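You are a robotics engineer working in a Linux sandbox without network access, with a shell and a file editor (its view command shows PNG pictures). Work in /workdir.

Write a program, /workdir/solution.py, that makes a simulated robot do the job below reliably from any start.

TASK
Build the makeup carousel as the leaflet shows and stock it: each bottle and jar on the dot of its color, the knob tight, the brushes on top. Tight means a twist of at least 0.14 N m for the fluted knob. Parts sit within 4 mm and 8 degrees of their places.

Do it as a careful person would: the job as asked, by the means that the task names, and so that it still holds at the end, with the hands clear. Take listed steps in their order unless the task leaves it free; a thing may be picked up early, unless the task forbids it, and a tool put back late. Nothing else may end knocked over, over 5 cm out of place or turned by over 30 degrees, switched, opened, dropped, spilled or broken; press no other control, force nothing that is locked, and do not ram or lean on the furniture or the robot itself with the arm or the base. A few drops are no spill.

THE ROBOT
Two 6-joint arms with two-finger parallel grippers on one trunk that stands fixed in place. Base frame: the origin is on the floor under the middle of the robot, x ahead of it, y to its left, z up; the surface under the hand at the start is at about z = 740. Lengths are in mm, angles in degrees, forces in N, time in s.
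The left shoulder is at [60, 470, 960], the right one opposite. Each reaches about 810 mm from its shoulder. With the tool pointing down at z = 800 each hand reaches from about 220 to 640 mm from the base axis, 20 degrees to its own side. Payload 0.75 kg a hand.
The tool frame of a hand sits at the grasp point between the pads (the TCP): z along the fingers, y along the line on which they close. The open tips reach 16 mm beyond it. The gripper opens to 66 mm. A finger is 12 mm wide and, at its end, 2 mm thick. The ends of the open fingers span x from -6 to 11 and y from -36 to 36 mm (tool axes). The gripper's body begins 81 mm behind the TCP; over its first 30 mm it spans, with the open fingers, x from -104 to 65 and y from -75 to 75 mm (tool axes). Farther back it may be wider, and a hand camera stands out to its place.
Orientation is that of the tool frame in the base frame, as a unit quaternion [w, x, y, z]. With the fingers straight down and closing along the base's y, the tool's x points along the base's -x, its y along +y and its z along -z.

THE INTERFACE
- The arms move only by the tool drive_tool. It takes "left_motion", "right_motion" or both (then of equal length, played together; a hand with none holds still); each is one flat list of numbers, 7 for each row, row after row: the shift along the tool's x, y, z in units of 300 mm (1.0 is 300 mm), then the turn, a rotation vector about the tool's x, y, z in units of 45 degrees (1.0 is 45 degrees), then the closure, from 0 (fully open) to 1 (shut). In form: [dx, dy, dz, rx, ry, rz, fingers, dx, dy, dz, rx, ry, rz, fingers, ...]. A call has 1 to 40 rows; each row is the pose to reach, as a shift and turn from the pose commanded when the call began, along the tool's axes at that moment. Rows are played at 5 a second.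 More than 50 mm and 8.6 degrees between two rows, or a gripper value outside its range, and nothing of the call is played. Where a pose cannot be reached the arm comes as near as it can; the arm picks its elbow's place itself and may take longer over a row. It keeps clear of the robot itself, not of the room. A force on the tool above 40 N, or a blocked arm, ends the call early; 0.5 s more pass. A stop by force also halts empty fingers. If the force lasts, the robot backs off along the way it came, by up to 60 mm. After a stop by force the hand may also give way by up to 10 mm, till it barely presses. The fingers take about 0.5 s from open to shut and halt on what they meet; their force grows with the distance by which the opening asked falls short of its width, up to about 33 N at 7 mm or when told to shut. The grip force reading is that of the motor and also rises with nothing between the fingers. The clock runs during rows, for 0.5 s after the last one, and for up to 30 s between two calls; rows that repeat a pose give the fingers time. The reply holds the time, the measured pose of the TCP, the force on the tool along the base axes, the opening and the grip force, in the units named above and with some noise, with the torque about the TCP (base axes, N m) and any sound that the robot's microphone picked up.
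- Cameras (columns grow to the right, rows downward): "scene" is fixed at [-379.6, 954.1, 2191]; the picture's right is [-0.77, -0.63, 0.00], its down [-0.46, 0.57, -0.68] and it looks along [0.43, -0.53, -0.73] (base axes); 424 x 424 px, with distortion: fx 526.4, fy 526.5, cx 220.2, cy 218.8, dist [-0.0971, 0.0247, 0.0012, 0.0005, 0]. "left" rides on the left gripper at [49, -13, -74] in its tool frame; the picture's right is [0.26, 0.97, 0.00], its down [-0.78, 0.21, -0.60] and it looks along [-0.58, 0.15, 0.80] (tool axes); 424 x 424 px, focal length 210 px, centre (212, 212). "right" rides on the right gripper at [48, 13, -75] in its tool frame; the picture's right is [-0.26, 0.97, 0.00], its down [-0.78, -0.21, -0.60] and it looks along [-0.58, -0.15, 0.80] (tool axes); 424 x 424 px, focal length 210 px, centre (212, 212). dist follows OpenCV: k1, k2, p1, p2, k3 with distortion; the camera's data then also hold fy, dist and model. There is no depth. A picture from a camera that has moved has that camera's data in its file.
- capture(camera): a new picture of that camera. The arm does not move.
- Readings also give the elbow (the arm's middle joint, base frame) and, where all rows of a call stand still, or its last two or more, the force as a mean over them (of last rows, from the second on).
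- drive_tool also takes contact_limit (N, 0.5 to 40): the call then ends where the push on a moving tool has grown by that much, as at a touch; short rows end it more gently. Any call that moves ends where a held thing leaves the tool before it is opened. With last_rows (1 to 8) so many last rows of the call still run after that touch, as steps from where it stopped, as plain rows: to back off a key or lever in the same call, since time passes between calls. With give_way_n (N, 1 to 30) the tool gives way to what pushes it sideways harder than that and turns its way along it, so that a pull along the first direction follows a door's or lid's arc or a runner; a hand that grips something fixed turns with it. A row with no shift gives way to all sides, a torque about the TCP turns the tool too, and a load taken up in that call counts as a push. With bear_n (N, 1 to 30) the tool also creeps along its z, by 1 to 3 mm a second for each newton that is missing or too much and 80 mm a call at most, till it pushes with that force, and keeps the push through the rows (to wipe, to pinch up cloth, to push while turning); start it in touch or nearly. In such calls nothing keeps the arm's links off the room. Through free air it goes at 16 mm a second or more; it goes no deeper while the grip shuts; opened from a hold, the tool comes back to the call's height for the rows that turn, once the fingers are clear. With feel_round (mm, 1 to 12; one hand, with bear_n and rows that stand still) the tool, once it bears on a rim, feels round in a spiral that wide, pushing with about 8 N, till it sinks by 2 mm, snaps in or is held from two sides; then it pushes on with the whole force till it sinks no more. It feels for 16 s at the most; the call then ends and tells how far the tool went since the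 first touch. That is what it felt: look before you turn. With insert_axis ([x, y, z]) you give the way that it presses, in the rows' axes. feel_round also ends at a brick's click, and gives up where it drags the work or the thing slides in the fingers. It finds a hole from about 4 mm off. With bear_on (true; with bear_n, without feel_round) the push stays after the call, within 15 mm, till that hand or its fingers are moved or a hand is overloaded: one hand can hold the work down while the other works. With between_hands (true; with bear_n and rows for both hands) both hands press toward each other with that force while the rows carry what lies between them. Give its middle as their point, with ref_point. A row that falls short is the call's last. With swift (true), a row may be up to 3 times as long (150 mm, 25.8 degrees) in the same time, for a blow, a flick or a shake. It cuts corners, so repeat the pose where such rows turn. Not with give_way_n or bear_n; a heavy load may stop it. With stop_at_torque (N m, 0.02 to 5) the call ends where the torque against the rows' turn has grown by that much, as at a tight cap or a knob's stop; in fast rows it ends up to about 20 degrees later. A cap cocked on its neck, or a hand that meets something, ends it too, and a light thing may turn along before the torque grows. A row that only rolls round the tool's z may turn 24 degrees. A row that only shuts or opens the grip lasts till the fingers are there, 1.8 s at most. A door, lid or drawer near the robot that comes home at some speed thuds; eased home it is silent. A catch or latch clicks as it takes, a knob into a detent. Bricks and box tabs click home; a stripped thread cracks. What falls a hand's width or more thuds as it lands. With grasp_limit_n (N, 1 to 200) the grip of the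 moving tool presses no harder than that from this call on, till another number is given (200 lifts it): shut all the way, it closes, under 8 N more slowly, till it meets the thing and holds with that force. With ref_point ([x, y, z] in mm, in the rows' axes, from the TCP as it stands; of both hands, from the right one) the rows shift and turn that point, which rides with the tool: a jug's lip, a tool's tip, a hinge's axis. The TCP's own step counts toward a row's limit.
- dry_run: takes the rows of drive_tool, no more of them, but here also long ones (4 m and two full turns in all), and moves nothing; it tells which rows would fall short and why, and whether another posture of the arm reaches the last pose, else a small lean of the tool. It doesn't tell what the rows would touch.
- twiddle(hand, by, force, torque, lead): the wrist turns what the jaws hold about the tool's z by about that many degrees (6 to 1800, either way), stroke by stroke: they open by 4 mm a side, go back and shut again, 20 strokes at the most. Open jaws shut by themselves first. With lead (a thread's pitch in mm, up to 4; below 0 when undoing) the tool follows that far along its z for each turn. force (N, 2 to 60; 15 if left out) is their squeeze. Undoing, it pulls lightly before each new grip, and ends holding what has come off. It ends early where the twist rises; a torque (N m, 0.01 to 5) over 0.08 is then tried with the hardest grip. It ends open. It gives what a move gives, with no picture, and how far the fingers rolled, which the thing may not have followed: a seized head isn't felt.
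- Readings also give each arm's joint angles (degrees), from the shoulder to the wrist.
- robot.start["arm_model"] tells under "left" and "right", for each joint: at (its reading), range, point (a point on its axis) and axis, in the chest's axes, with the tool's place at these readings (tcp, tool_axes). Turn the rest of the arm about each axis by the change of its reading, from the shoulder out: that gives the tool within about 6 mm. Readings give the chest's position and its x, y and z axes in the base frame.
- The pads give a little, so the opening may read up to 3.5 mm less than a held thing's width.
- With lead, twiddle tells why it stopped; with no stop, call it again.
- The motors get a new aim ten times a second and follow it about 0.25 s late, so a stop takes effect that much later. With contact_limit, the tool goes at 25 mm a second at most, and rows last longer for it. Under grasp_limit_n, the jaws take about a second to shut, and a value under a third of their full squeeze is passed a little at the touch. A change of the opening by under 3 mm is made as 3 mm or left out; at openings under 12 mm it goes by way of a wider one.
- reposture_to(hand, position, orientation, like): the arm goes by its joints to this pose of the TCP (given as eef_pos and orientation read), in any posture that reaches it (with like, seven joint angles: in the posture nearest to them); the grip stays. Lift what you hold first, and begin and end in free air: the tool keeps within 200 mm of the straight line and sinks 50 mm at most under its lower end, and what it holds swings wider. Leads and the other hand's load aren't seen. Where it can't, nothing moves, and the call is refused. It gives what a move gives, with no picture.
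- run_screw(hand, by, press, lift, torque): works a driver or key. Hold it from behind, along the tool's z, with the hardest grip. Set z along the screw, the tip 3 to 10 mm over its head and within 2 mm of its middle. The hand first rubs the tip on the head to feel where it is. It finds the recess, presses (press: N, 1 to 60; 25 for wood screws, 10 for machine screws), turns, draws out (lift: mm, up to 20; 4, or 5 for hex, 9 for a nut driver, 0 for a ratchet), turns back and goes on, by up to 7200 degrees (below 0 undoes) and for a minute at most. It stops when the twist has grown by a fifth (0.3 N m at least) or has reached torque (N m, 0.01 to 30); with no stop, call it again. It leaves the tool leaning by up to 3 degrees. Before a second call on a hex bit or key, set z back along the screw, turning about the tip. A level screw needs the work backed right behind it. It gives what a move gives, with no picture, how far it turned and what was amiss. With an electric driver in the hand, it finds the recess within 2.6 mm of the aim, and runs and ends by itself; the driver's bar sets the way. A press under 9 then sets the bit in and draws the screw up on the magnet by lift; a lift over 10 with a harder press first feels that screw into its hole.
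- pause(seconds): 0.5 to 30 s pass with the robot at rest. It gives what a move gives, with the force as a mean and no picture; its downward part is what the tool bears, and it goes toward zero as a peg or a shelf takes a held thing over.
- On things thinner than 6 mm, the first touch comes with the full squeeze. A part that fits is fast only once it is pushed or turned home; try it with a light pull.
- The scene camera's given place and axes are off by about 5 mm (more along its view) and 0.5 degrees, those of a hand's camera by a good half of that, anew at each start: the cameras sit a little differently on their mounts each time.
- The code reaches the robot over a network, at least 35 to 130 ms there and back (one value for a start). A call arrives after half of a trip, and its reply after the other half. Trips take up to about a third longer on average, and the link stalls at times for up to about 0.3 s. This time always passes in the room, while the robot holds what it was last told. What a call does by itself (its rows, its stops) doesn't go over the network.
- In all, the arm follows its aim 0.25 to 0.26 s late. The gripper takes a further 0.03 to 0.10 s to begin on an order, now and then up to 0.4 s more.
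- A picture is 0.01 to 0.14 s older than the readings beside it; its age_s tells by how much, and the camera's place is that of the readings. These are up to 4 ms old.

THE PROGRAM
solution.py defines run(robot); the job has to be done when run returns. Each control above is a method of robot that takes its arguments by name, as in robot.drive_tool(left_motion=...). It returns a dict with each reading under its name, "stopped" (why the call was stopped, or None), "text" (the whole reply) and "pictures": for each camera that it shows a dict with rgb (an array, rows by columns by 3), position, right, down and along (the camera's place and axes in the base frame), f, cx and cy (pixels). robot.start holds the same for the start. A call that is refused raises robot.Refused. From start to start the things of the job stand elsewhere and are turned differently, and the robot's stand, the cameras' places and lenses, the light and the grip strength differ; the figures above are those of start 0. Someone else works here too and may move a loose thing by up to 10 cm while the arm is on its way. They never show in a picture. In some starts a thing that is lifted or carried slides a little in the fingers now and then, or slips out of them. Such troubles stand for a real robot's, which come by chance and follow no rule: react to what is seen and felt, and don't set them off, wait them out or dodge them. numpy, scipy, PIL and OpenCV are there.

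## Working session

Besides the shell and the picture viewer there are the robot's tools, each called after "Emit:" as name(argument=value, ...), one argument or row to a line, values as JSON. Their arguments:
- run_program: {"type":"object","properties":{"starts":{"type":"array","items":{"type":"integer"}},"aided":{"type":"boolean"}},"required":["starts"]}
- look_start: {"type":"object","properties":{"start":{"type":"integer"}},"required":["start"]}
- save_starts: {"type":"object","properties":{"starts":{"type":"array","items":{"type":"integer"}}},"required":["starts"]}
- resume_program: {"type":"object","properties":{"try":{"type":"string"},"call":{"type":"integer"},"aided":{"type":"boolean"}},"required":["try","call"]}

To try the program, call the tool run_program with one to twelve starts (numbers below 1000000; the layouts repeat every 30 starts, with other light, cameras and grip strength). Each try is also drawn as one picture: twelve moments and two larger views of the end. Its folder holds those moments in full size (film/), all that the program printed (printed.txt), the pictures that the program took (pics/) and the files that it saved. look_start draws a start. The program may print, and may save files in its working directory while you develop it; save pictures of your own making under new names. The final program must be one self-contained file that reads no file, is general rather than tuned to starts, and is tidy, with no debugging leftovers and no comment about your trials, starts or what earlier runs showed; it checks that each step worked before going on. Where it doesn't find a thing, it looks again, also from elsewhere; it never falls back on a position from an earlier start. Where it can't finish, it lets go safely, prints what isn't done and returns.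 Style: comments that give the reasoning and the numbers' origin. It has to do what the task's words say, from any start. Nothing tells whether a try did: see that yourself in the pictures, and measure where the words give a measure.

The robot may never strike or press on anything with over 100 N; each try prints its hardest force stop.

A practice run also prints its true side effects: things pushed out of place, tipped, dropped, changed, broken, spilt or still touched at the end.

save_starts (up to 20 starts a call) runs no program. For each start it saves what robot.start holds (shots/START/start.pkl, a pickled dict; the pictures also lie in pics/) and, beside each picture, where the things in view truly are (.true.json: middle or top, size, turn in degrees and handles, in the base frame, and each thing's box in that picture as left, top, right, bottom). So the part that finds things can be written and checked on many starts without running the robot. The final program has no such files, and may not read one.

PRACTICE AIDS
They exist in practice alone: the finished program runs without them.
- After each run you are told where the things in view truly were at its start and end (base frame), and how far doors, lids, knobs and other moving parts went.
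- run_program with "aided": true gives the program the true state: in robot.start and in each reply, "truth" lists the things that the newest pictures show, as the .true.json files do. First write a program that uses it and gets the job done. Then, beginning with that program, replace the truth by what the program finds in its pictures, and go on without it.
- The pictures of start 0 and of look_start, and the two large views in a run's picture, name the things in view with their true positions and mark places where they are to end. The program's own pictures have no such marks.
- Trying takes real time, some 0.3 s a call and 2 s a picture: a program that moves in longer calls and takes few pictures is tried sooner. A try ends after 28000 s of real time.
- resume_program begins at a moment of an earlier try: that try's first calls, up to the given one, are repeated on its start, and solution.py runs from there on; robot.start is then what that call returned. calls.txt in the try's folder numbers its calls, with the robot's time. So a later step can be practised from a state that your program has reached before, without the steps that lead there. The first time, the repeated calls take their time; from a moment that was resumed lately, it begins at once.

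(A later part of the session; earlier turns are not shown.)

Emit:
run_program(
  starts=[4,6,8,9,10,11,12,13,14,15,16,17],
  aided=true,
)

```text
start 4: the program ran to its end; ended at 98 s after 49 calls; force stops 0; side effects: none; picture: runs/029_start4/film.png
truly, at the start (base frame, mm): carousel foot middle [497.0, -5.0, 766.0], turned -97.0 degrees; glide ring middle [313.0, -165.0, 746.0], turned 72.0 degrees; big turntable middle [513.0, 223.0, 759.0], turned 96.0 degrees; nail lacquer middle [420.0, -165.0, 777.0], turned -10.0 degrees; nail lacquer middle [413.0, -414.0, 777.0], turned -49.0 degrees; balm jar middle [323.0, 79.0, 760.0], turned 25.0 degrees; balm jar middle [310.0, -345.0, 760.0], turned -120.0 degrees; foundation bottle middle [533.0, -133.0, 781.0], turned -96.0 degrees; perfume bottle middle [444.0, -296.0, 779.0], turned -148.0 degrees; grooved column middle [322.0, 181.0, 801.0], turned -135.0 degrees; divider middle [628.0, -381.0, 794.0], turned 16.0 degrees; divider middle [635.0, -408.0, 794.0], turned -164.0 degrees; divider middle [643.0, -435.0, 794.0], turned 16.0 degrees; divider middle [650.0, -462.0, 794.0], turned -164.0 degrees; top deck middle [659.0, -221.0, 750.0], turned -66.0 degrees; kabuki brush middle [437.0, 391.0, 775.0], turned 69.0 degrees
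truly, at the end (base frame, mm): carousel foot middle [497.0, -5.0, 766.0], turned -97.0 degrees; glide ring middle [313.0, -165.0, 746.0], turned 72.0 degrees; big turntable middle [513.0, 223.0, 759.0], turned 96.0 degrees; nail lacquer middle [420.0, -165.0, 777.0], turned -10.0 degrees; nail lacquer middle [413.0, -414.0, 777.0], turned -49.0 degrees; balm jar middle [323.0, 79.0, 760.0], turned 25.0 degrees; balm jar middle [310.0, -345.0, 760.0], turned -120.0 degrees; foundation bottle middle [289.0, -481.0, 781.0], turned -112.0 degrees; foundation bottle middle [533.0, -133.0, 781.0], turned -96.0 degrees; perfume bottle middle [444.0, -296.0, 779.0], turned -148.0 degrees; grooved column middle [322.0, 181.0, 801.0], turned -135.0 degrees; divider middle [628.0, -381.0, 794.0], turned 16.0 degrees; divider middle [635.0, -408.0, 794.0], turned -164.0 degrees; divider middle [643.0, -435.0, 794.0], turned 16.0 degrees; divider middle [650.0, -462.0, 794.0], turned -164.0 degrees; top deck middle [659.0, -221.0, 750.0], turned -66.0 degrees
49 dots [ 0.26 -0.54 -0.25 -0.56  0.09 -0.52  0.35  0.6  -0.76  0.75  0.14 -0.88 -0.08  0.33 -0.32  0.29 -0.1  -0.28  0.38 -0.09 -0.87]
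49 order (0, 1)
49 order (2, 3)
49 order (4,)
49 order (5, 6)

start 6: the program ran to its end; ended at 97 s after 49 calls; force stops 0; side effects: none; picture: runs/029_start6/film.png
truly, at the start (base frame, mm): carousel foot middle [423.0, 30.0, 766.0], turned -89.0 degrees; glide ring middle [266.0, -159.0, 746.0], turned 179.0 degrees; big turntable middle [443.0, 306.0, 759.0], turned -11.0 degrees; nail lacquer middle [306.0, -89.0, 777.0], turned 42.0 degrees; nail lacquer middle [250.0, -335.0, 777.0], turned -92.0 degrees; balm jar middle [387.0, -95.0, 760.0], turned 121.0 degrees; balm jar middle [273.0, -235.0, 760.0], turned -82.0 degrees; foundation bottle middle [631.0, -398.0, 781.0], turned -142.0 degrees; foundation bottle middle [355.0, -162.0, 781.0], turned 117.0 degrees; perfume bottle middle [427.0, -272.0, 779.0], turned -102.0 degrees; grooved column middle [238.0, 77.0, 801.0], turned -88.0 degrees; divider middle [523.0, -309.0, 794.0], turned 7.0 degrees; divider middle [527.0, -337.0, 794.0], turned -173.0 degrees; divider middle [530.0, -364.0, 794.0], turned 7.0 degrees; divider middle [534.0, -392.0, 794.0], turned -173.0 degrees; top deck middle [549.0, -161.0, 750.0], turned 160.0 degrees
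truly, at the end (base frame, mm): carousel foot middle [423.0, 30.0, 766.0], turned -89.0 degrees; glide ring middle [266.0, -159.0, 746.0], turned 179.0 degrees; big turntable middle [443.0, 306.0, 759.0], turned -11.0 degrees; nail lacquer middle [306.0, -89.0, 777.0], turned 42.0 degrees; nail lacquer middle [250.0, -335.0, 777.0], turned -92.0 degrees; balm jar middle [387.0, -95.0, 760.0], turned 121.0 degrees; balm jar middle [273.0, -235.0, 760.0], turned -82.0 degrees; foundation bottle middle [631.0, -398.0, 781.0], turned -142.0 degrees; foundation bottle middle [355.0, -162.0, 781.0], turned 117.0 degrees; perfume bottle middle [427.0, -272.0, 779.0], turned -102.0 degrees; grooved column middle [238.0, 77.0, 801.0], turned -88.0 degrees; divider middle [523.0, -309.0, 794.0], turned 7.0 degrees; divider middle [527.0, -337.0, 794.0], turned -173.0 degrees; divider middle [530.0, -364.0, 794.0], turned 7.0 degrees; divider middle [534.0, -392.0, 794.0], turned -173.0 degrees; top deck middle [549.0, -161.0, 750.0], turned 160.0 degrees
49 dots [ 0.26 -0.59 -0.25 -0.61  0.09 -0.53  0.38  0.68 -0.8   0.95  0.19 -0.91 -0.2   0.41 -0.31  0.29 -0.11 -0.29  0.43 -0.13 -0.88]
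49 order (0, 1)
49 order (2, 3)
49 order (4,)
49 order (5, 6)

start 8: the program ran to its end; ended at 101 s after 49 calls; force stops 0; side effects: none; picture: runs/029_start8/film.png
truly, at the start (base frame, mm): carousel foot middle [607.0, 108.0, 766.0], turned 81.0 degrees; glide ring middle [368.0, -98.0, 746.0], turned 149.0 degrees; big turntable middle [581.0, 392.0, 759.0], turned -97.0 degrees; nail lacquer middle [448.0, 5.0, 777.0], turned -80.0 degrees; nail lacquer middle [550.0, -39.0, 777.0], turned -48.0 degrees; balm jar middle [494.0, -407.0, 760.0], turned 72.0 degrees; balm jar middle [344.0, -257.0, 760.0], turned -110.0 degrees; foundation bottle middle [481.0, -174.0, 781.0], turned -111.0 degrees; foundation bottle middle [474.0, -272.0, 781.0], turned -130.0 degrees; perfume bottle middle [401.0, -187.0, 779.0], turned -10.0 degrees; grooved column middle [376.0, 153.0, 801.0], turned 164.0 degrees; divider middle [636.0, -326.0, 794.0], turned 4.0 degrees; divider middle [638.0, -354.0, 794.0], turned -176.0 degrees; divider middle [640.0, -382.0, 794.0], turned 4.0 degrees; divider middle [642.0, -410.0, 794.0], turned -176.0 degrees; top deck middle [670.0, -194.0, 750.0], turned -103.0 degrees
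truly, at the end (base frame, mm): carousel foot middle [607.0, 108.0, 766.0], turned 81.0 degrees; glide ring middle [368.0, -98.0, 746.0], turned 149.0 degrees; big turntable middle [581.0, 392.0, 759.0], turned -97.0 degrees; nail lacquer middle [448.0, 5.0, 777.0], turned -80.0 degrees; nail lacquer middle [550.0, -39.0, 777.0], turned -48.0 degrees; balm jar middle [494.0, -407.0, 760.0], turned 72.0 degrees; balm jar middle [344.0, -257.0, 760.0], turned -110.0 degrees; foundation bottle middle [481.0, -174.0, 781.0], turned -111.0 degrees; foundation bottle middle [474.0, -272.0, 781.0], turned -130.0 degrees; perfume bottle middle [401.0, -187.0, 779.0], turned -10.0 degrees; grooved column middle [376.0, 153.0, 801.0], turned 164.0 degrees; divider middle [636.0, -326.0, 794.0], turned 4.0 degrees; divider middle [638.0, -354.0, 794.0], turned -176.0 degrees; divider middle [640.0, -382.0, 794.0], turned 4.0 degrees; divider middle [642.0, -410.0, 794.0], turned -176.0 degrees; top deck middle [670.0, -194.0, 750.0], turned -103.0 degrees
49 dots [ 0.24 -0.37 -0.28 -0.38  0.08 -0.51  0.29  0.48 -0.75  0.76  0.14 -0.92 -0.12  0.36 -0.39  0.26 -0.04 -0.4   0.31 -0.03 -0.86]
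49 order (0, 1)
49 order (2, 3)
49 order (4,)
49 order (5, 6)

start 9: the program ran to its end; ended at 99 s after 48 calls; force stops 0; side effects: none; picture: runs/029_start9/film.png
truly, at the start (base frame, mm): carousel foot middle [425.0, 112.0, 766.0], turned -109.0 degrees; glide ring middle [313.0, -64.0, 746.0], turned 25.0 degrees; big turntable middle [473.0, 438.0, 759.0], turned 86.0 degrees; nail lacquer middle [370.0, -200.0, 777.0], turned 45.0 degrees; nail lacquer middle [266.0, -310.0, 777.0], turned 173.0 degrees; balm jar middle [425.0, -51.0, 760.0], turned -34.0 degrees; balm jar middle [514.0, -346.0, 760.0], turned 147.0 degrees; foundation bottle middle [398.0, -415.0, 781.0], turned -126.0 degrees; foundation bottle middle [575.0, 186.0, 781.0], turned -1.0 degrees; perfume bottle middle [253.0, -222.0, 779.0], turned 151.0 degrees; grooved column middle [304.0, 268.0, 801.0], turned -59.0 degrees; divider middle [491.0, -203.0, 794.0], turned 0.0 degrees; divider middle [491.0, -231.0, 794.0], turned -180.0 degrees; divider middle [491.0, -259.0, 794.0], turned 0.0 degrees; divider middle [491.0, -287.0, 794.0], turned -180.0 degrees; top deck middle [636.0, -34.0, 750.0], turned -4.0 degrees
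truly, at the end (base frame, mm): carousel foot middle [425.0, 112.0, 766.0], turned -109.0 degrees; glide ring middle [313.0, -64.0, 746.0], turned 25.0 degrees; big turntable middle [473.0, 438.0, 759.0], turned 86.0 degrees; nail lacquer middle [370.0, -200.0, 777.0], turned 45.0 degrees; nail lacquer middle [266.0, -310.0, 777.0], turned 173.0 degrees; balm jar middle [425.0, -51.0, 760.0], turned -34.0 degrees; balm jar middle [514.0, -346.0, 760.0], turned 147.0 degrees; foundation bottle middle [398.0, -415.0, 781.0], turned -126.0 degrees; foundation bottle middle [575.0, 186.0, 781.0], turned -1.0 degrees; perfume bottle middle [253.0, -222.0, 779.0], turned 151.0 degrees; grooved column middle [304.0, 268.0, 801.0], turned -59.0 degrees; divider middle [491.0, -203.0, 794.0], turned 0.0 degrees; divider middle [491.0, -231.0, 794.0], turned -180.0 degrees; divider middle [491.0, -259.0, 794.0], turned 0.0 degrees; divider middle [491.0, -287.0, 794.0], turned -180.0 degrees; top deck middle [636.0, -34.0, 750.0], turned -4.0 degrees
48 dots [ 0.26 -0.55 -0.16 -0.52  0.09 -0.44  0.36  0.62 -0.73  0.82  0.15 -0.88 -0.13  0.37 -0.34  0.29 -0.1  -0.27  0.39 -0.09 -0.85]
48 order (0, 1)
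48 order (2, 3)
48 order (4,)
48 order (5, 6)

start 10: the program ran to its end; ended at 99 s after 50 calls; force stops 0; side effects: none; picture: runs/029_start10/film.png
truly, at the start (base frame, mm): carousel foot middle [517.0, 90.0, 766.0], turned -175.0 degrees; glide ring middle [363.0, -23.0, 746.0], turned 119.0 degrees; big turntable middle [456.0, 349.0, 759.0], turned 97.0 degrees; nail lacquer middle [273.0, 182.0, 777.0], turned -114.0 degrees; nail lacquer middle [369.0, -101.0, 777.0], turned 18.0 degrees; balm jar middle [253.0, 58.0, 760.0], turned -140.0 degrees; balm jar middle [410.0, -286.0, 760.0], turned -32.0 degrees; foundation bottle middle [437.0, -187.0, 781.0], turned 179.0 degrees; foundation bottle middle [261.0, -216.0, 781.0], turned -110.0 degrees; perfume bottle middle [363.0, -196.0, 779.0], turned -145.0 degrees; grooved column middle [351.0, 175.0, 801.0], turned -35.0 degrees; divider middle [512.0, -291.0, 794.0], turned 33.0 degrees; divider middle [527.0, -314.0, 794.0], turned -147.0 degrees; divider middle [542.0, -338.0, 794.0], turned 33.0 degrees; divider middle [557.0, -361.0, 794.0], turned -147.0 degrees; top deck middle [620.0, -131.0, 750.0], turned 174.0 degrees
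truly, at the end (base frame, mm): carousel foot middle [517.0, 90.0, 766.0], turned -175.0 degrees; glide ring middle [363.0, -23.0, 746.0], turned 119.0 degrees; big turntable middle [456.0, 349.0, 759.0], turned 97.0 degrees; nail lacquer middle [273.0, 182.0, 777.0], turned -114.0 degrees; nail lacquer middle [369.0, -101.0, 777.0], turned 18.0 degrees; balm jar middle [253.0, 58.0, 760.0], turned -140.0 degrees; balm jar middle [410.0, -286.0, 760.0], turned -32.0 degrees; foundation bottle middle [437.0, -187.0, 781.0], turned 179.0 degrees; foundation bottle middle [261.0, -216.0, 781.0], turned -110.0 degrees; perfume bottle middle [363.0, -196.0, 779.0], turned -145.0 degrees; grooved column middle [351.0, 175.0, 801.0], turned -35.0 degrees; divider middle [512.0, -291.0, 794.0], turned 33.0 degrees; divider middle [527.0, -314.0, 794.0], turned -147.0 degrees; divider middle [542.0, -338.0, 794.0], turned 33.0 degrees; divider middle [557.0, -361.0, 794.0], turned -147.0 degrees; top deck middle [620.0, -131.0, 750.0], turned 174.0 degrees
50 dots [ 0.27 -0.62 -0.25 -0.59  0.09 -0.51  0.4   0.7  -0.86  0.91  0.17 -1.08 -0.19  0.4  -0.42  0.29 -0.1  -0.31  0.4  -0.1  -0.95]
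50 order (0, 1)
50 order (2, 3)
50 order (4,)
50 order (5, 6)

start 11: the program ran to its end; ended at 97 s after 49 calls; force stops 0; side effects: none; picture: runs/029_start11/film.png
truly, at the start (base frame, mm): carousel foot middle [465.0, 92.0, 766.0], turned 1.0 degrees; glide ring middle [325.0, 12.0, 746.0], turned -89.0 degrees; big turntable middle [447.0, 437.0, 759.0], turned -2.0 degrees; nail lacquer middle [383.0, -132.0, 777.0], turned -101.0 degrees; nail lacquer middle [296.0, -333.0, 777.0], turned 22.0 degrees; balm jar middle [394.0, 235.0, 760.0], turned 18.0 degrees; balm jar middle [399.0, -200.0, 760.0], turned -50.0 degrees; foundation bottle middle [290.0, -225.0, 781.0], turned 56.0 degrees; foundation bottle middle [312.0, 201.0, 781.0], turned 48.0 degrees; perfume bottle middle [424.0, -344.0, 779.0], turned -175.0 degrees; grooved column middle [326.0, 277.0, 801.0], turned -81.0 degrees; divider middle [556.0, -231.0, 794.0], turned -21.0 degrees; divider middle [546.0, -258.0, 794.0], turned 159.0 degrees; divider middle [536.0, -284.0, 794.0], turned -21.0 degrees; divider middle [526.0, -310.0, 794.0], turned 159.0 degrees; top deck middle [523.0, -101.0, 750.0], turned -81.0 degrees
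truly, at the end (base frame, mm): carousel foot middle [465.0, 92.0, 766.0], turned 1.0 degrees; glide ring middle [325.0, 12.0, 746.0], turned -89.0 degrees; big turntable middle [447.0, 437.0, 759.0], turned -2.0 degrees; nail lacquer middle [383.0, -132.0, 777.0], turned -101.0 degrees; nail lacquer middle [296.0, -333.0, 777.0], turned 22.0 degrees; balm jar middle [394.0, 235.0, 760.0], turned 18.0 degrees; balm jar middle [399.0, -200.0, 760.0], turned -50.0 degrees; foundation bottle middle [290.0, -225.0, 781.0], turned 56.0 degrees; foundation bottle middle [312.0, 201.0, 781.0], turned 48.0 degrees; perfume bottle middle [424.0, -344.0, 779.0], turned -175.0 degrees; grooved column middle [326.0, 277.0, 801.0], turned -81.0 degrees; divider middle [556.0, -231.0, 794.0], turned -21.0 degrees; divider middle [546.0, -258.0, 794.0], turned 159.0 degrees; divider middle [536.0, -284.0, 794.0], turned -21.0 degrees; divider middle [526.0, -310.0, 794.0], turned 159.0 degrees; top deck middle [523.0, -101.0, 750.0], turned -81.0 degrees
49 dots [ 0.27 -0.6  -0.41 -0.58  0.09 -0.69  0.38  0.68 -0.96  0.95  0.19 -1.13 -0.2   0.42 -0.51  0.3  -0.11 -0.49  0.43 -0.11 -1.12]
49 order (0, 1)
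49 order (2, 3)
49 order (4,)
49 order (5, 6)

start 12: the program ran to its end; ended at 99 s after 50 calls; force stops 0; side effects: none; picture: runs/029_start12/film.png
truly, at the start (base frame, mm): carousel foot middle [418.0, 81.0, 766.0], turned -77.0 degrees; glide ring middle [241.0, -57.0, 746.0], turned 91.0 degrees; big turntable middle [473.0, 314.0, 759.0], turned -91.0 degrees; nail lacquer middle [335.0, -270.0, 777.0], turned -92.0 degrees; nail lacquer middle [379.0, -110.0, 777.0], turned 126.0 degrees; balm jar middle [340.0, -200.0, 760.0], turned -35.0 degrees; balm jar middle [344.0, -404.0, 760.0], turned -79.0 degrees; foundation bottle middle [459.0, -389.0, 781.0], turned 40.0 degrees; foundation bottle middle [463.0, -65.0, 781.0], turned -151.0 degrees; perfume bottle middle [406.0, -487.0, 779.0], turned -91.0 degrees; grooved column middle [272.0, 49.0, 801.0], turned -74.0 degrees; divider middle [577.0, -319.0, 794.0], turned 28.0 degrees; divider middle [591.0, -344.0, 794.0], turned -152.0 degrees; divider middle [604.0, -369.0, 794.0], turned 28.0 degrees; divider middle [617.0, -393.0, 794.0], turned -152.0 degrees; top deck middle [603.0, -156.0, 750.0], turned 166.0 degrees
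truly, at the end (base frame, mm): carousel foot middle [418.0, 81.0, 766.0], turned -77.0 degrees; glide ring middle [241.0, -57.0, 746.0], turned 91.0 degrees; big turntable middle [473.0, 314.0, 759.0], turned -91.0 degrees; nail lacquer middle [335.0, -270.0, 777.0], turned -92.0 degrees; nail lacquer middle [379.0, -110.0, 777.0], turned 126.0 degrees; balm jar middle [340.0, -200.0, 760.0], turned -35.0 degrees; balm jar middle [344.0, -404.0, 760.0], turned -79.0 degrees; foundation bottle middle [459.0, -389.0, 781.0], turned 40.0 degrees; foundation bottle middle [463.0, -65.0, 781.0], turned -151.0 degrees; perfume bottle middle [406.0, -487.0, 779.0], turned -91.0 degrees; grooved column middle [272.0, 49.0, 801.0], turned -74.0 degrees; divider middle [577.0, -319.0, 794.0], turned 28.0 degrees; divider middle [591.0, -344.0, 794.0], turned -152.0 degrees; divider middle [604.0, -369.0, 794.0], turned 28.0 degrees; divider middle [617.0, -393.0, 794.0], turned -152.0 degrees; top deck middle [603.0, -156.0, 750.0], turned 166.0 degrees
50 dots [ 0.26 -0.43 -0.34 -0.38  0.08 -0.56  0.27  0.46 -0.79  0.65  0.13 -0.91 -0.13  0.37 -0.43  0.25 -0.06 -0.48  0.31 -0.04 -0.96]
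50 order (0, 1)
50 order (2, 3)
50 order (4,)
50 order (5, 6)

start 13: the program ran to its end; ended at 100 s after 49 calls; force stops 0; side effects: none; picture: runs/029_start13/film.png
truly, at the start (base frame, mm): carousel foot middle [449.0, 133.0, 766.0], turned -83.0 degrees; glide ring middle [334.0, -60.0, 746.0], turned 169.0 degrees; big turntable middle [446.0, 420.0, 759.0], turned -70.0 degrees; nail lacquer middle [250.0, 78.0, 777.0], turned -159.0 degrees; nail lacquer middle [270.0, -253.0, 777.0], turned -65.0 degrees; balm jar middle [633.0, 98.0, 760.0], turned -68.0 degrees; balm jar middle [379.0, -140.0, 760.0], turned -100.0 degrees; foundation bottle middle [398.0, -311.0, 781.0], turned -172.0 degrees; foundation bottle middle [309.0, 65.0, 781.0], turned 124.0 degrees; perfume bottle middle [401.0, -205.0, 779.0], turned -60.0 degrees; grooved column middle [254.0, 271.0, 801.0], turned -81.0 degrees; divider middle [572.0, -234.0, 794.0], turned -18.0 degrees; divider middle [564.0, -261.0, 794.0], turned 162.0 degrees; divider middle [555.0, -288.0, 794.0], turned -18.0 degrees; divider middle [546.0, -314.0, 794.0], turned 162.0 degrees; top deck middle [537.0, -80.0, 750.0], turned -33.0 degrees
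truly, at the end (base frame, mm): carousel foot middle [449.0, 133.0, 766.0], turned -83.0 degrees; glide ring middle [334.0, -60.0, 746.0], turned 169.0 degrees; big turntable middle [446.0, 420.0, 759.0], turned -70.0 degrees; nail lacquer middle [250.0, 78.0, 777.0], turned -159.0 degrees; nail lacquer middle [270.0, -253.0, 777.0], turned -65.0 degrees; balm jar middle [633.0, 98.0, 760.0], turned -68.0 degrees; balm jar middle [379.0, -140.0, 760.0], turned -100.0 degrees; foundation bottle middle [398.0, -311.0, 781.0], turned -172.0 degrees; foundation bottle middle [309.0, 65.0, 781.0], turned 124.0 degrees; perfume bottle middle [401.0, -205.0, 779.0], turned -60.0 degrees; grooved column middle [254.0, 271.0, 801.0], turned -81.0 degrees; divider middle [572.0, -234.0, 794.0], turned -18.0 degrees; divider middle [564.0, -261.0, 794.0], turned 162.0 degrees; divider middle [555.0, -288.0, 794.0], turned -18.0 degrees; divider middle [546.0, -314.0, 794.0], turned 162.0 degrees; top deck middle [537.0, -80.0, 750.0], turned -33.0 degrees
49 dots [ 0.25 -0.52 -0.22 -0.55  0.09 -0.47  0.38  0.68 -0.72  0.89  0.18 -0.86 -0.19  0.4  -0.27  0.28 -0.1  -0.32  0.41 -0.11 -0.87]
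49 order (0, 1)
49 order (2, 3)
49 order (4,)
49 order (5, 6)

start 14: the program ran to its end; ended at 99 s after 50 calls; force stops 0; side effects: none; picture: runs/029_start14/film.png
truly, at the start (base frame, mm): carousel foot middle [499.0, 75.0, 766.0], turned -90.0 degrees; glide ring middle [326.0, -133.0, 746.0], turned -25.0 degrees; big turntable middle [463.0, 308.0, 759.0], turned 180.0 degrees; nail lacquer middle [291.0, -57.0, 777.0], turned -76.0 degrees; nail lacquer middle [561.0, -400.0, 777.0], turned 132.0 degrees; balm jar middle [642.0, 75.0, 760.0], turned 108.0 degrees; balm jar middle [405.0, -262.0, 760.0], turned 99.0 degrees; foundation bottle middle [331.0, -380.0, 781.0], turned 163.0 degrees; foundation bottle middle [308.0, 44.0, 781.0], turned 161.0 degrees; perfume bottle middle [313.0, -281.0, 779.0], turned 172.0 degrees; grooved column middle [417.0, 485.0, 801.0], turned -7.0 degrees; divider middle [545.0, -253.0, 794.0], turned 1.0 degrees; divider middle [545.0, -281.0, 794.0], turned -179.0 degrees; divider middle [546.0, -309.0, 794.0], turned 1.0 degrees; divider middle [546.0, -337.0, 794.0], turned -179.0 degrees; top deck middle [584.0, -115.0, 750.0], turned 145.0 degrees
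truly, at the end (base frame, mm): carousel foot middle [499.0, 75.0, 766.0], turned -90.0 degrees; glide ring middle [326.0, -133.0, 746.0], turned -25.0 degrees; big turntable middle [463.0, 308.0, 759.0], turned 180.0 degrees; nail lacquer middle [291.0, -57.0, 777.0], turned -76.0 degrees; nail lacquer middle [561.0, -400.0, 777.0], turned 132.0 degrees; balm jar middle [642.0, 75.0, 760.0], turned 108.0 degrees; balm jar middle [405.0, -262.0, 760.0], turned 99.0 degrees; foundation bottle middle [331.0, -380.0, 781.0], turned 163.0 degrees; foundation bottle middle [308.0, 44.0, 781.0], turned 161.0 degrees; perfume bottle middle [313.0, -281.0, 779.0], turned 172.0 degrees; grooved column middle [417.0, 485.0, 801.0], turned -7.0 degrees; divider middle [545.0, -253.0, 794.0], turned 1.0 degrees; divider middle [545.0, -281.0, 794.0], turned -179.0 degrees; divider middle [546.0, -309.0, 794.0], turned 1.0 degrees; divider middle [546.0, -337.0, 794.0], turned -179.0 degrees; top deck middle [584.0, -115.0, 750.0], turned 145.0 degrees
50 dots [ 0.26 -0.57 -0.29 -0.61  0.09 -0.54  0.41  0.73 -0.83  1.02  0.2  -1.11 -0.21  0.41 -0.49  0.29 -0.1  -0.44  0.4  -0.11 -1.04]
50 order (0, 1)
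50 order (2, 3)
50 order (4,)
50 order (5, 6)

start 15: the program ran to its end; ended at 99 s after 49 calls; force stops 0; side effects: none; picture: runs/029_start15/film.png
truly, at the start (base frame, mm): carousel foot middle [498.0, 78.0, 766.0], turned -93.0 degrees; glide ring middle [565.0, -169.0, 746.0], turned 25.0 degrees; big turntable middle [448.0, 323.0, 759.0], turned -72.0 degrees; nail lacquer middle [290.0, -178.0, 777.0], turned -43.0 degrees; nail lacquer middle [415.0, -428.0, 777.0], turned -47.0 degrees; balm jar middle [415.0, -494.0, 760.0], turned -20.0 degrees; balm jar middle [331.0, -331.0, 760.0], turned 26.0 degrees; foundation bottle middle [328.0, -402.0, 781.0], turned 44.0 degrees; foundation bottle middle [395.0, -350.0, 781.0], turned 36.0 degrees; perfume bottle middle [316.0, 90.0, 779.0], turned 156.0 degrees; grooved column middle [275.0, 164.0, 801.0], turned -67.0 degrees; divider middle [608.0, -299.0, 794.0], turned -18.0 degrees; divider middle [600.0, -325.0, 794.0], turned 162.0 degrees; divider middle [591.0, -352.0, 794.0], turned -18.0 degrees; divider middle [583.0, -379.0, 794.0], turned 162.0 degrees; top deck middle [431.0, -159.0, 750.0], turned 96.0 degrees
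truly, at the end (base frame, mm): carousel foot middle [498.0, 78.0, 766.0], turned -93.0 degrees; glide ring middle [565.0, -169.0, 746.0], turned 25.0 degrees; big turntable middle [448.0, 323.0, 759.0], turned -72.0 degrees; nail lacquer middle [290.0, -178.0, 777.0], turned -43.0 degrees; nail lacquer middle [415.0, -428.0, 777.0], turned -47.0 degrees; balm jar middle [415.0, -494.0, 760.0], turned -20.0 degrees; balm jar middle [331.0, -331.0, 760.0], turned 26.0 degrees; foundation bottle middle [328.0, -402.0, 781.0], turned 44.0 degrees; foundation bottle middle [395.0, -350.0, 781.0], turned 36.0 degrees; perfume bottle middle [316.0, 90.0, 779.0], turned 156.0 degrees; grooved column middle [275.0, 164.0, 801.0], turned -67.0 degrees; divider middle [608.0, -299.0, 794.0], turned -18.0 degrees; divider middle [600.0, -325.0, 794.0], turned 162.0 degrees; divider middle [591.0, -352.0, 794.0], turned -18.0 degrees; divider middle [583.0, -379.0, 794.0], turned 162.0 degrees; top deck middle [431.0, -159.0, 750.0], turned 96.0 degrees
49 dots [ 0.26 -0.57 -0.34 -0.53  0.08 -0.57  0.39  0.66 -0.82  0.93  0.17 -0.91 -0.19  0.4  -0.36  0.29 -0.12 -0.42  0.42 -0.13 -1.04]
49 order (0, 1)
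49 order (2, 3)
49 order (4,)
49 order (5, 6)

start 16: the program ran to its end; ended at 101 s after 50 calls; force stops 0; side effects: none; picture: runs/029_start16/film.png
truly, at the start (base frame, mm): carousel foot middle [495.0, 176.0, 766.0], turned -86.0 degrees; glide ring middle [385.0, -61.0, 746.0], turned -95.0 degrees; big turntable middle [450.0, 412.0, 759.0], turned -163.0 degrees; nail lacquer middle [386.0, -238.0, 777.0], turned 141.0 degrees; nail lacquer middle [381.0, -171.0, 777.0], turned -21.0 degrees; balm jar middle [327.0, 123.0, 760.0], turned -56.0 degrees; balm jar middle [463.0, -68.0, 760.0], turned 125.0 degrees; foundation bottle middle [263.0, 102.0, 781.0], turned 62.0 degrees; foundation bottle middle [446.0, -155.0, 781.0], turned 104.0 degrees; perfume bottle middle [385.0, -366.0, 779.0], turned -44.0 degrees; grooved column middle [353.0, 202.0, 801.0], turned 179.0 degrees; divider middle [534.0, -252.0, 794.0], turned -34.0 degrees; divider middle [519.0, -275.0, 794.0], turned 146.0 degrees; divider middle [503.0, -298.0, 794.0], turned -34.0 degrees; divider middle [488.0, -321.0, 794.0], turned 146.0 degrees; top deck middle [629.0, -20.0, 750.0], turned -130.0 degrees
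truly, at the end (base frame, mm): carousel foot middle [495.0, 176.0, 766.0], turned -86.0 degrees; glide ring middle [385.0, -61.0, 746.0], turned -95.0 degrees; big turntable middle [450.0, 412.0, 759.0], turned -163.0 degrees; nail lacquer middle [386.0, -238.0, 777.0], turned 141.0 degrees; nail lacquer middle [381.0, -171.0, 777.0], turned -21.0 degrees; balm jar middle [327.0, 123.0, 760.0], turned -56.0 degrees; balm jar middle [463.0, -68.0, 760.0], turned 125.0 degrees; foundation bottle middle [263.0, 102.0, 781.0], turned 62.0 degrees; foundation bottle middle [446.0, -155.0, 781.0], turned 104.0 degrees; perfume bottle middle [385.0, -366.0, 779.0], turned -44.0 degrees; grooved column middle [353.0, 202.0, 801.0], turned 179.0 degrees; divider middle [534.0, -252.0, 794.0], turned -34.0 degrees; divider middle [519.0, -275.0, 794.0], turned 146.0 degrees; divider middle [503.0, -298.0, 794.0], turned -34.0 degrees; divider middle [488.0, -321.0, 794.0], turned 146.0 degrees; top deck middle [629.0, -20.0, 750.0], turned -130.0 degrees
50 dots [ 0.27 -0.62 -0.25 -0.64  0.09 -0.48  0.42  0.75 -0.76  1.02  0.21 -0.95 -0.23  0.42 -0.39  0.29 -0.11 -0.35  0.42 -0.13 -1.02]
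50 order (0, 1)
50 order (2, 3)
50 order (4,)
50 order (5, 6)

start 17: the program ran to its end; ended at 101 s after 49 calls; force stops 0; side effects: none; picture: runs/029_start17/film.png
truly, at the start (base frame, mm): carousel foot middle [396.0, 140.0, 766.0], turned -90.0 degrees; glide ring middle [218.0, 62.0, 746.0], turned -37.0 degrees; big turntable middle [404.0, 535.0, 759.0], turned -92.0 degrees; nail lacquer middle [290.0, -18.0, 777.0], turned -6.0 degrees; nail lacquer middle [463.0, -379.0, 777.0], turned -112.0 degrees; balm jar middle [226.0, -202.0, 760.0], turned 91.0 degrees; balm jar middle [203.0, -333.0, 760.0], turned -45.0 degrees; foundation bottle middle [261.0, -106.0, 781.0], turned -138.0 degrees; foundation bottle middle [297.0, 254.0, 781.0], turned 155.0 degrees; perfume bottle middle [364.0, -366.0, 779.0], turned -112.0 degrees; grooved column middle [205.0, 214.0, 801.0], turned 87.0 degrees; divider middle [448.0, -201.0, 794.0], turned 4.0 degrees; divider middle [450.0, -229.0, 794.0], turned -176.0 degrees; divider middle [452.0, -257.0, 794.0], turned 4.0 degrees; divider middle [454.0, -285.0, 794.0], turned -176.0 degrees; top deck middle [483.0, -57.0, 750.0], turned 131.0 degrees
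truly, at the end (base frame, mm): carousel foot middle [396.0, 140.0, 766.0], turned -90.0 degrees; glide ring middle [218.0, 62.0, 746.0], turned -37.0 degrees; big turntable middle [404.0, 535.0, 759.0], turned -92.0 degrees; nail lacquer middle [290.0, -18.0, 777.0], turned -6.0 degrees; nail lacquer middle [463.0, -379.0, 777.0], turned -112.0 degrees; balm jar middle [226.0, -202.0, 760.0], turned 91.0 degrees; balm jar middle [203.0, -333.0, 760.0], turned -45.0 degrees; foundation bottle middle [261.0, -106.0, 781.0], turned -138.0 degrees; foundation bottle middle [297.0, 254.0, 781.0], turned 155.0 degrees; perfume bottle middle [364.0, -366.0, 779.0], turned -112.0 degrees; grooved column middle [205.0, 214.0, 801.0], turned 87.0 degrees; divider middle [448.0, -201.0, 794.0], turned 4.0 degrees; divider middle [450.0, -229.0, 794.0], turned -176.0 degrees; divider middle [452.0, -257.0, 794.0], turned 4.0 degrees; divider middle [454.0, -285.0, 794.0], turned -176.0 degrees; top deck middle [483.0, -57.0, 750.0], turned 131.0 degrees
49 dots [ 0.26 -0.58 -0.19 -0.61  0.1  -0.43  0.38  0.73 -0.71  0.95  0.21 -0.85 -0.22  0.41 -0.23  0.29 -0.11 -0.24  0.42 -0.11 -0.85]
49 order (0, 1)
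49 order (2, 3)
49 order (4,)
49 order (5, 6)
```

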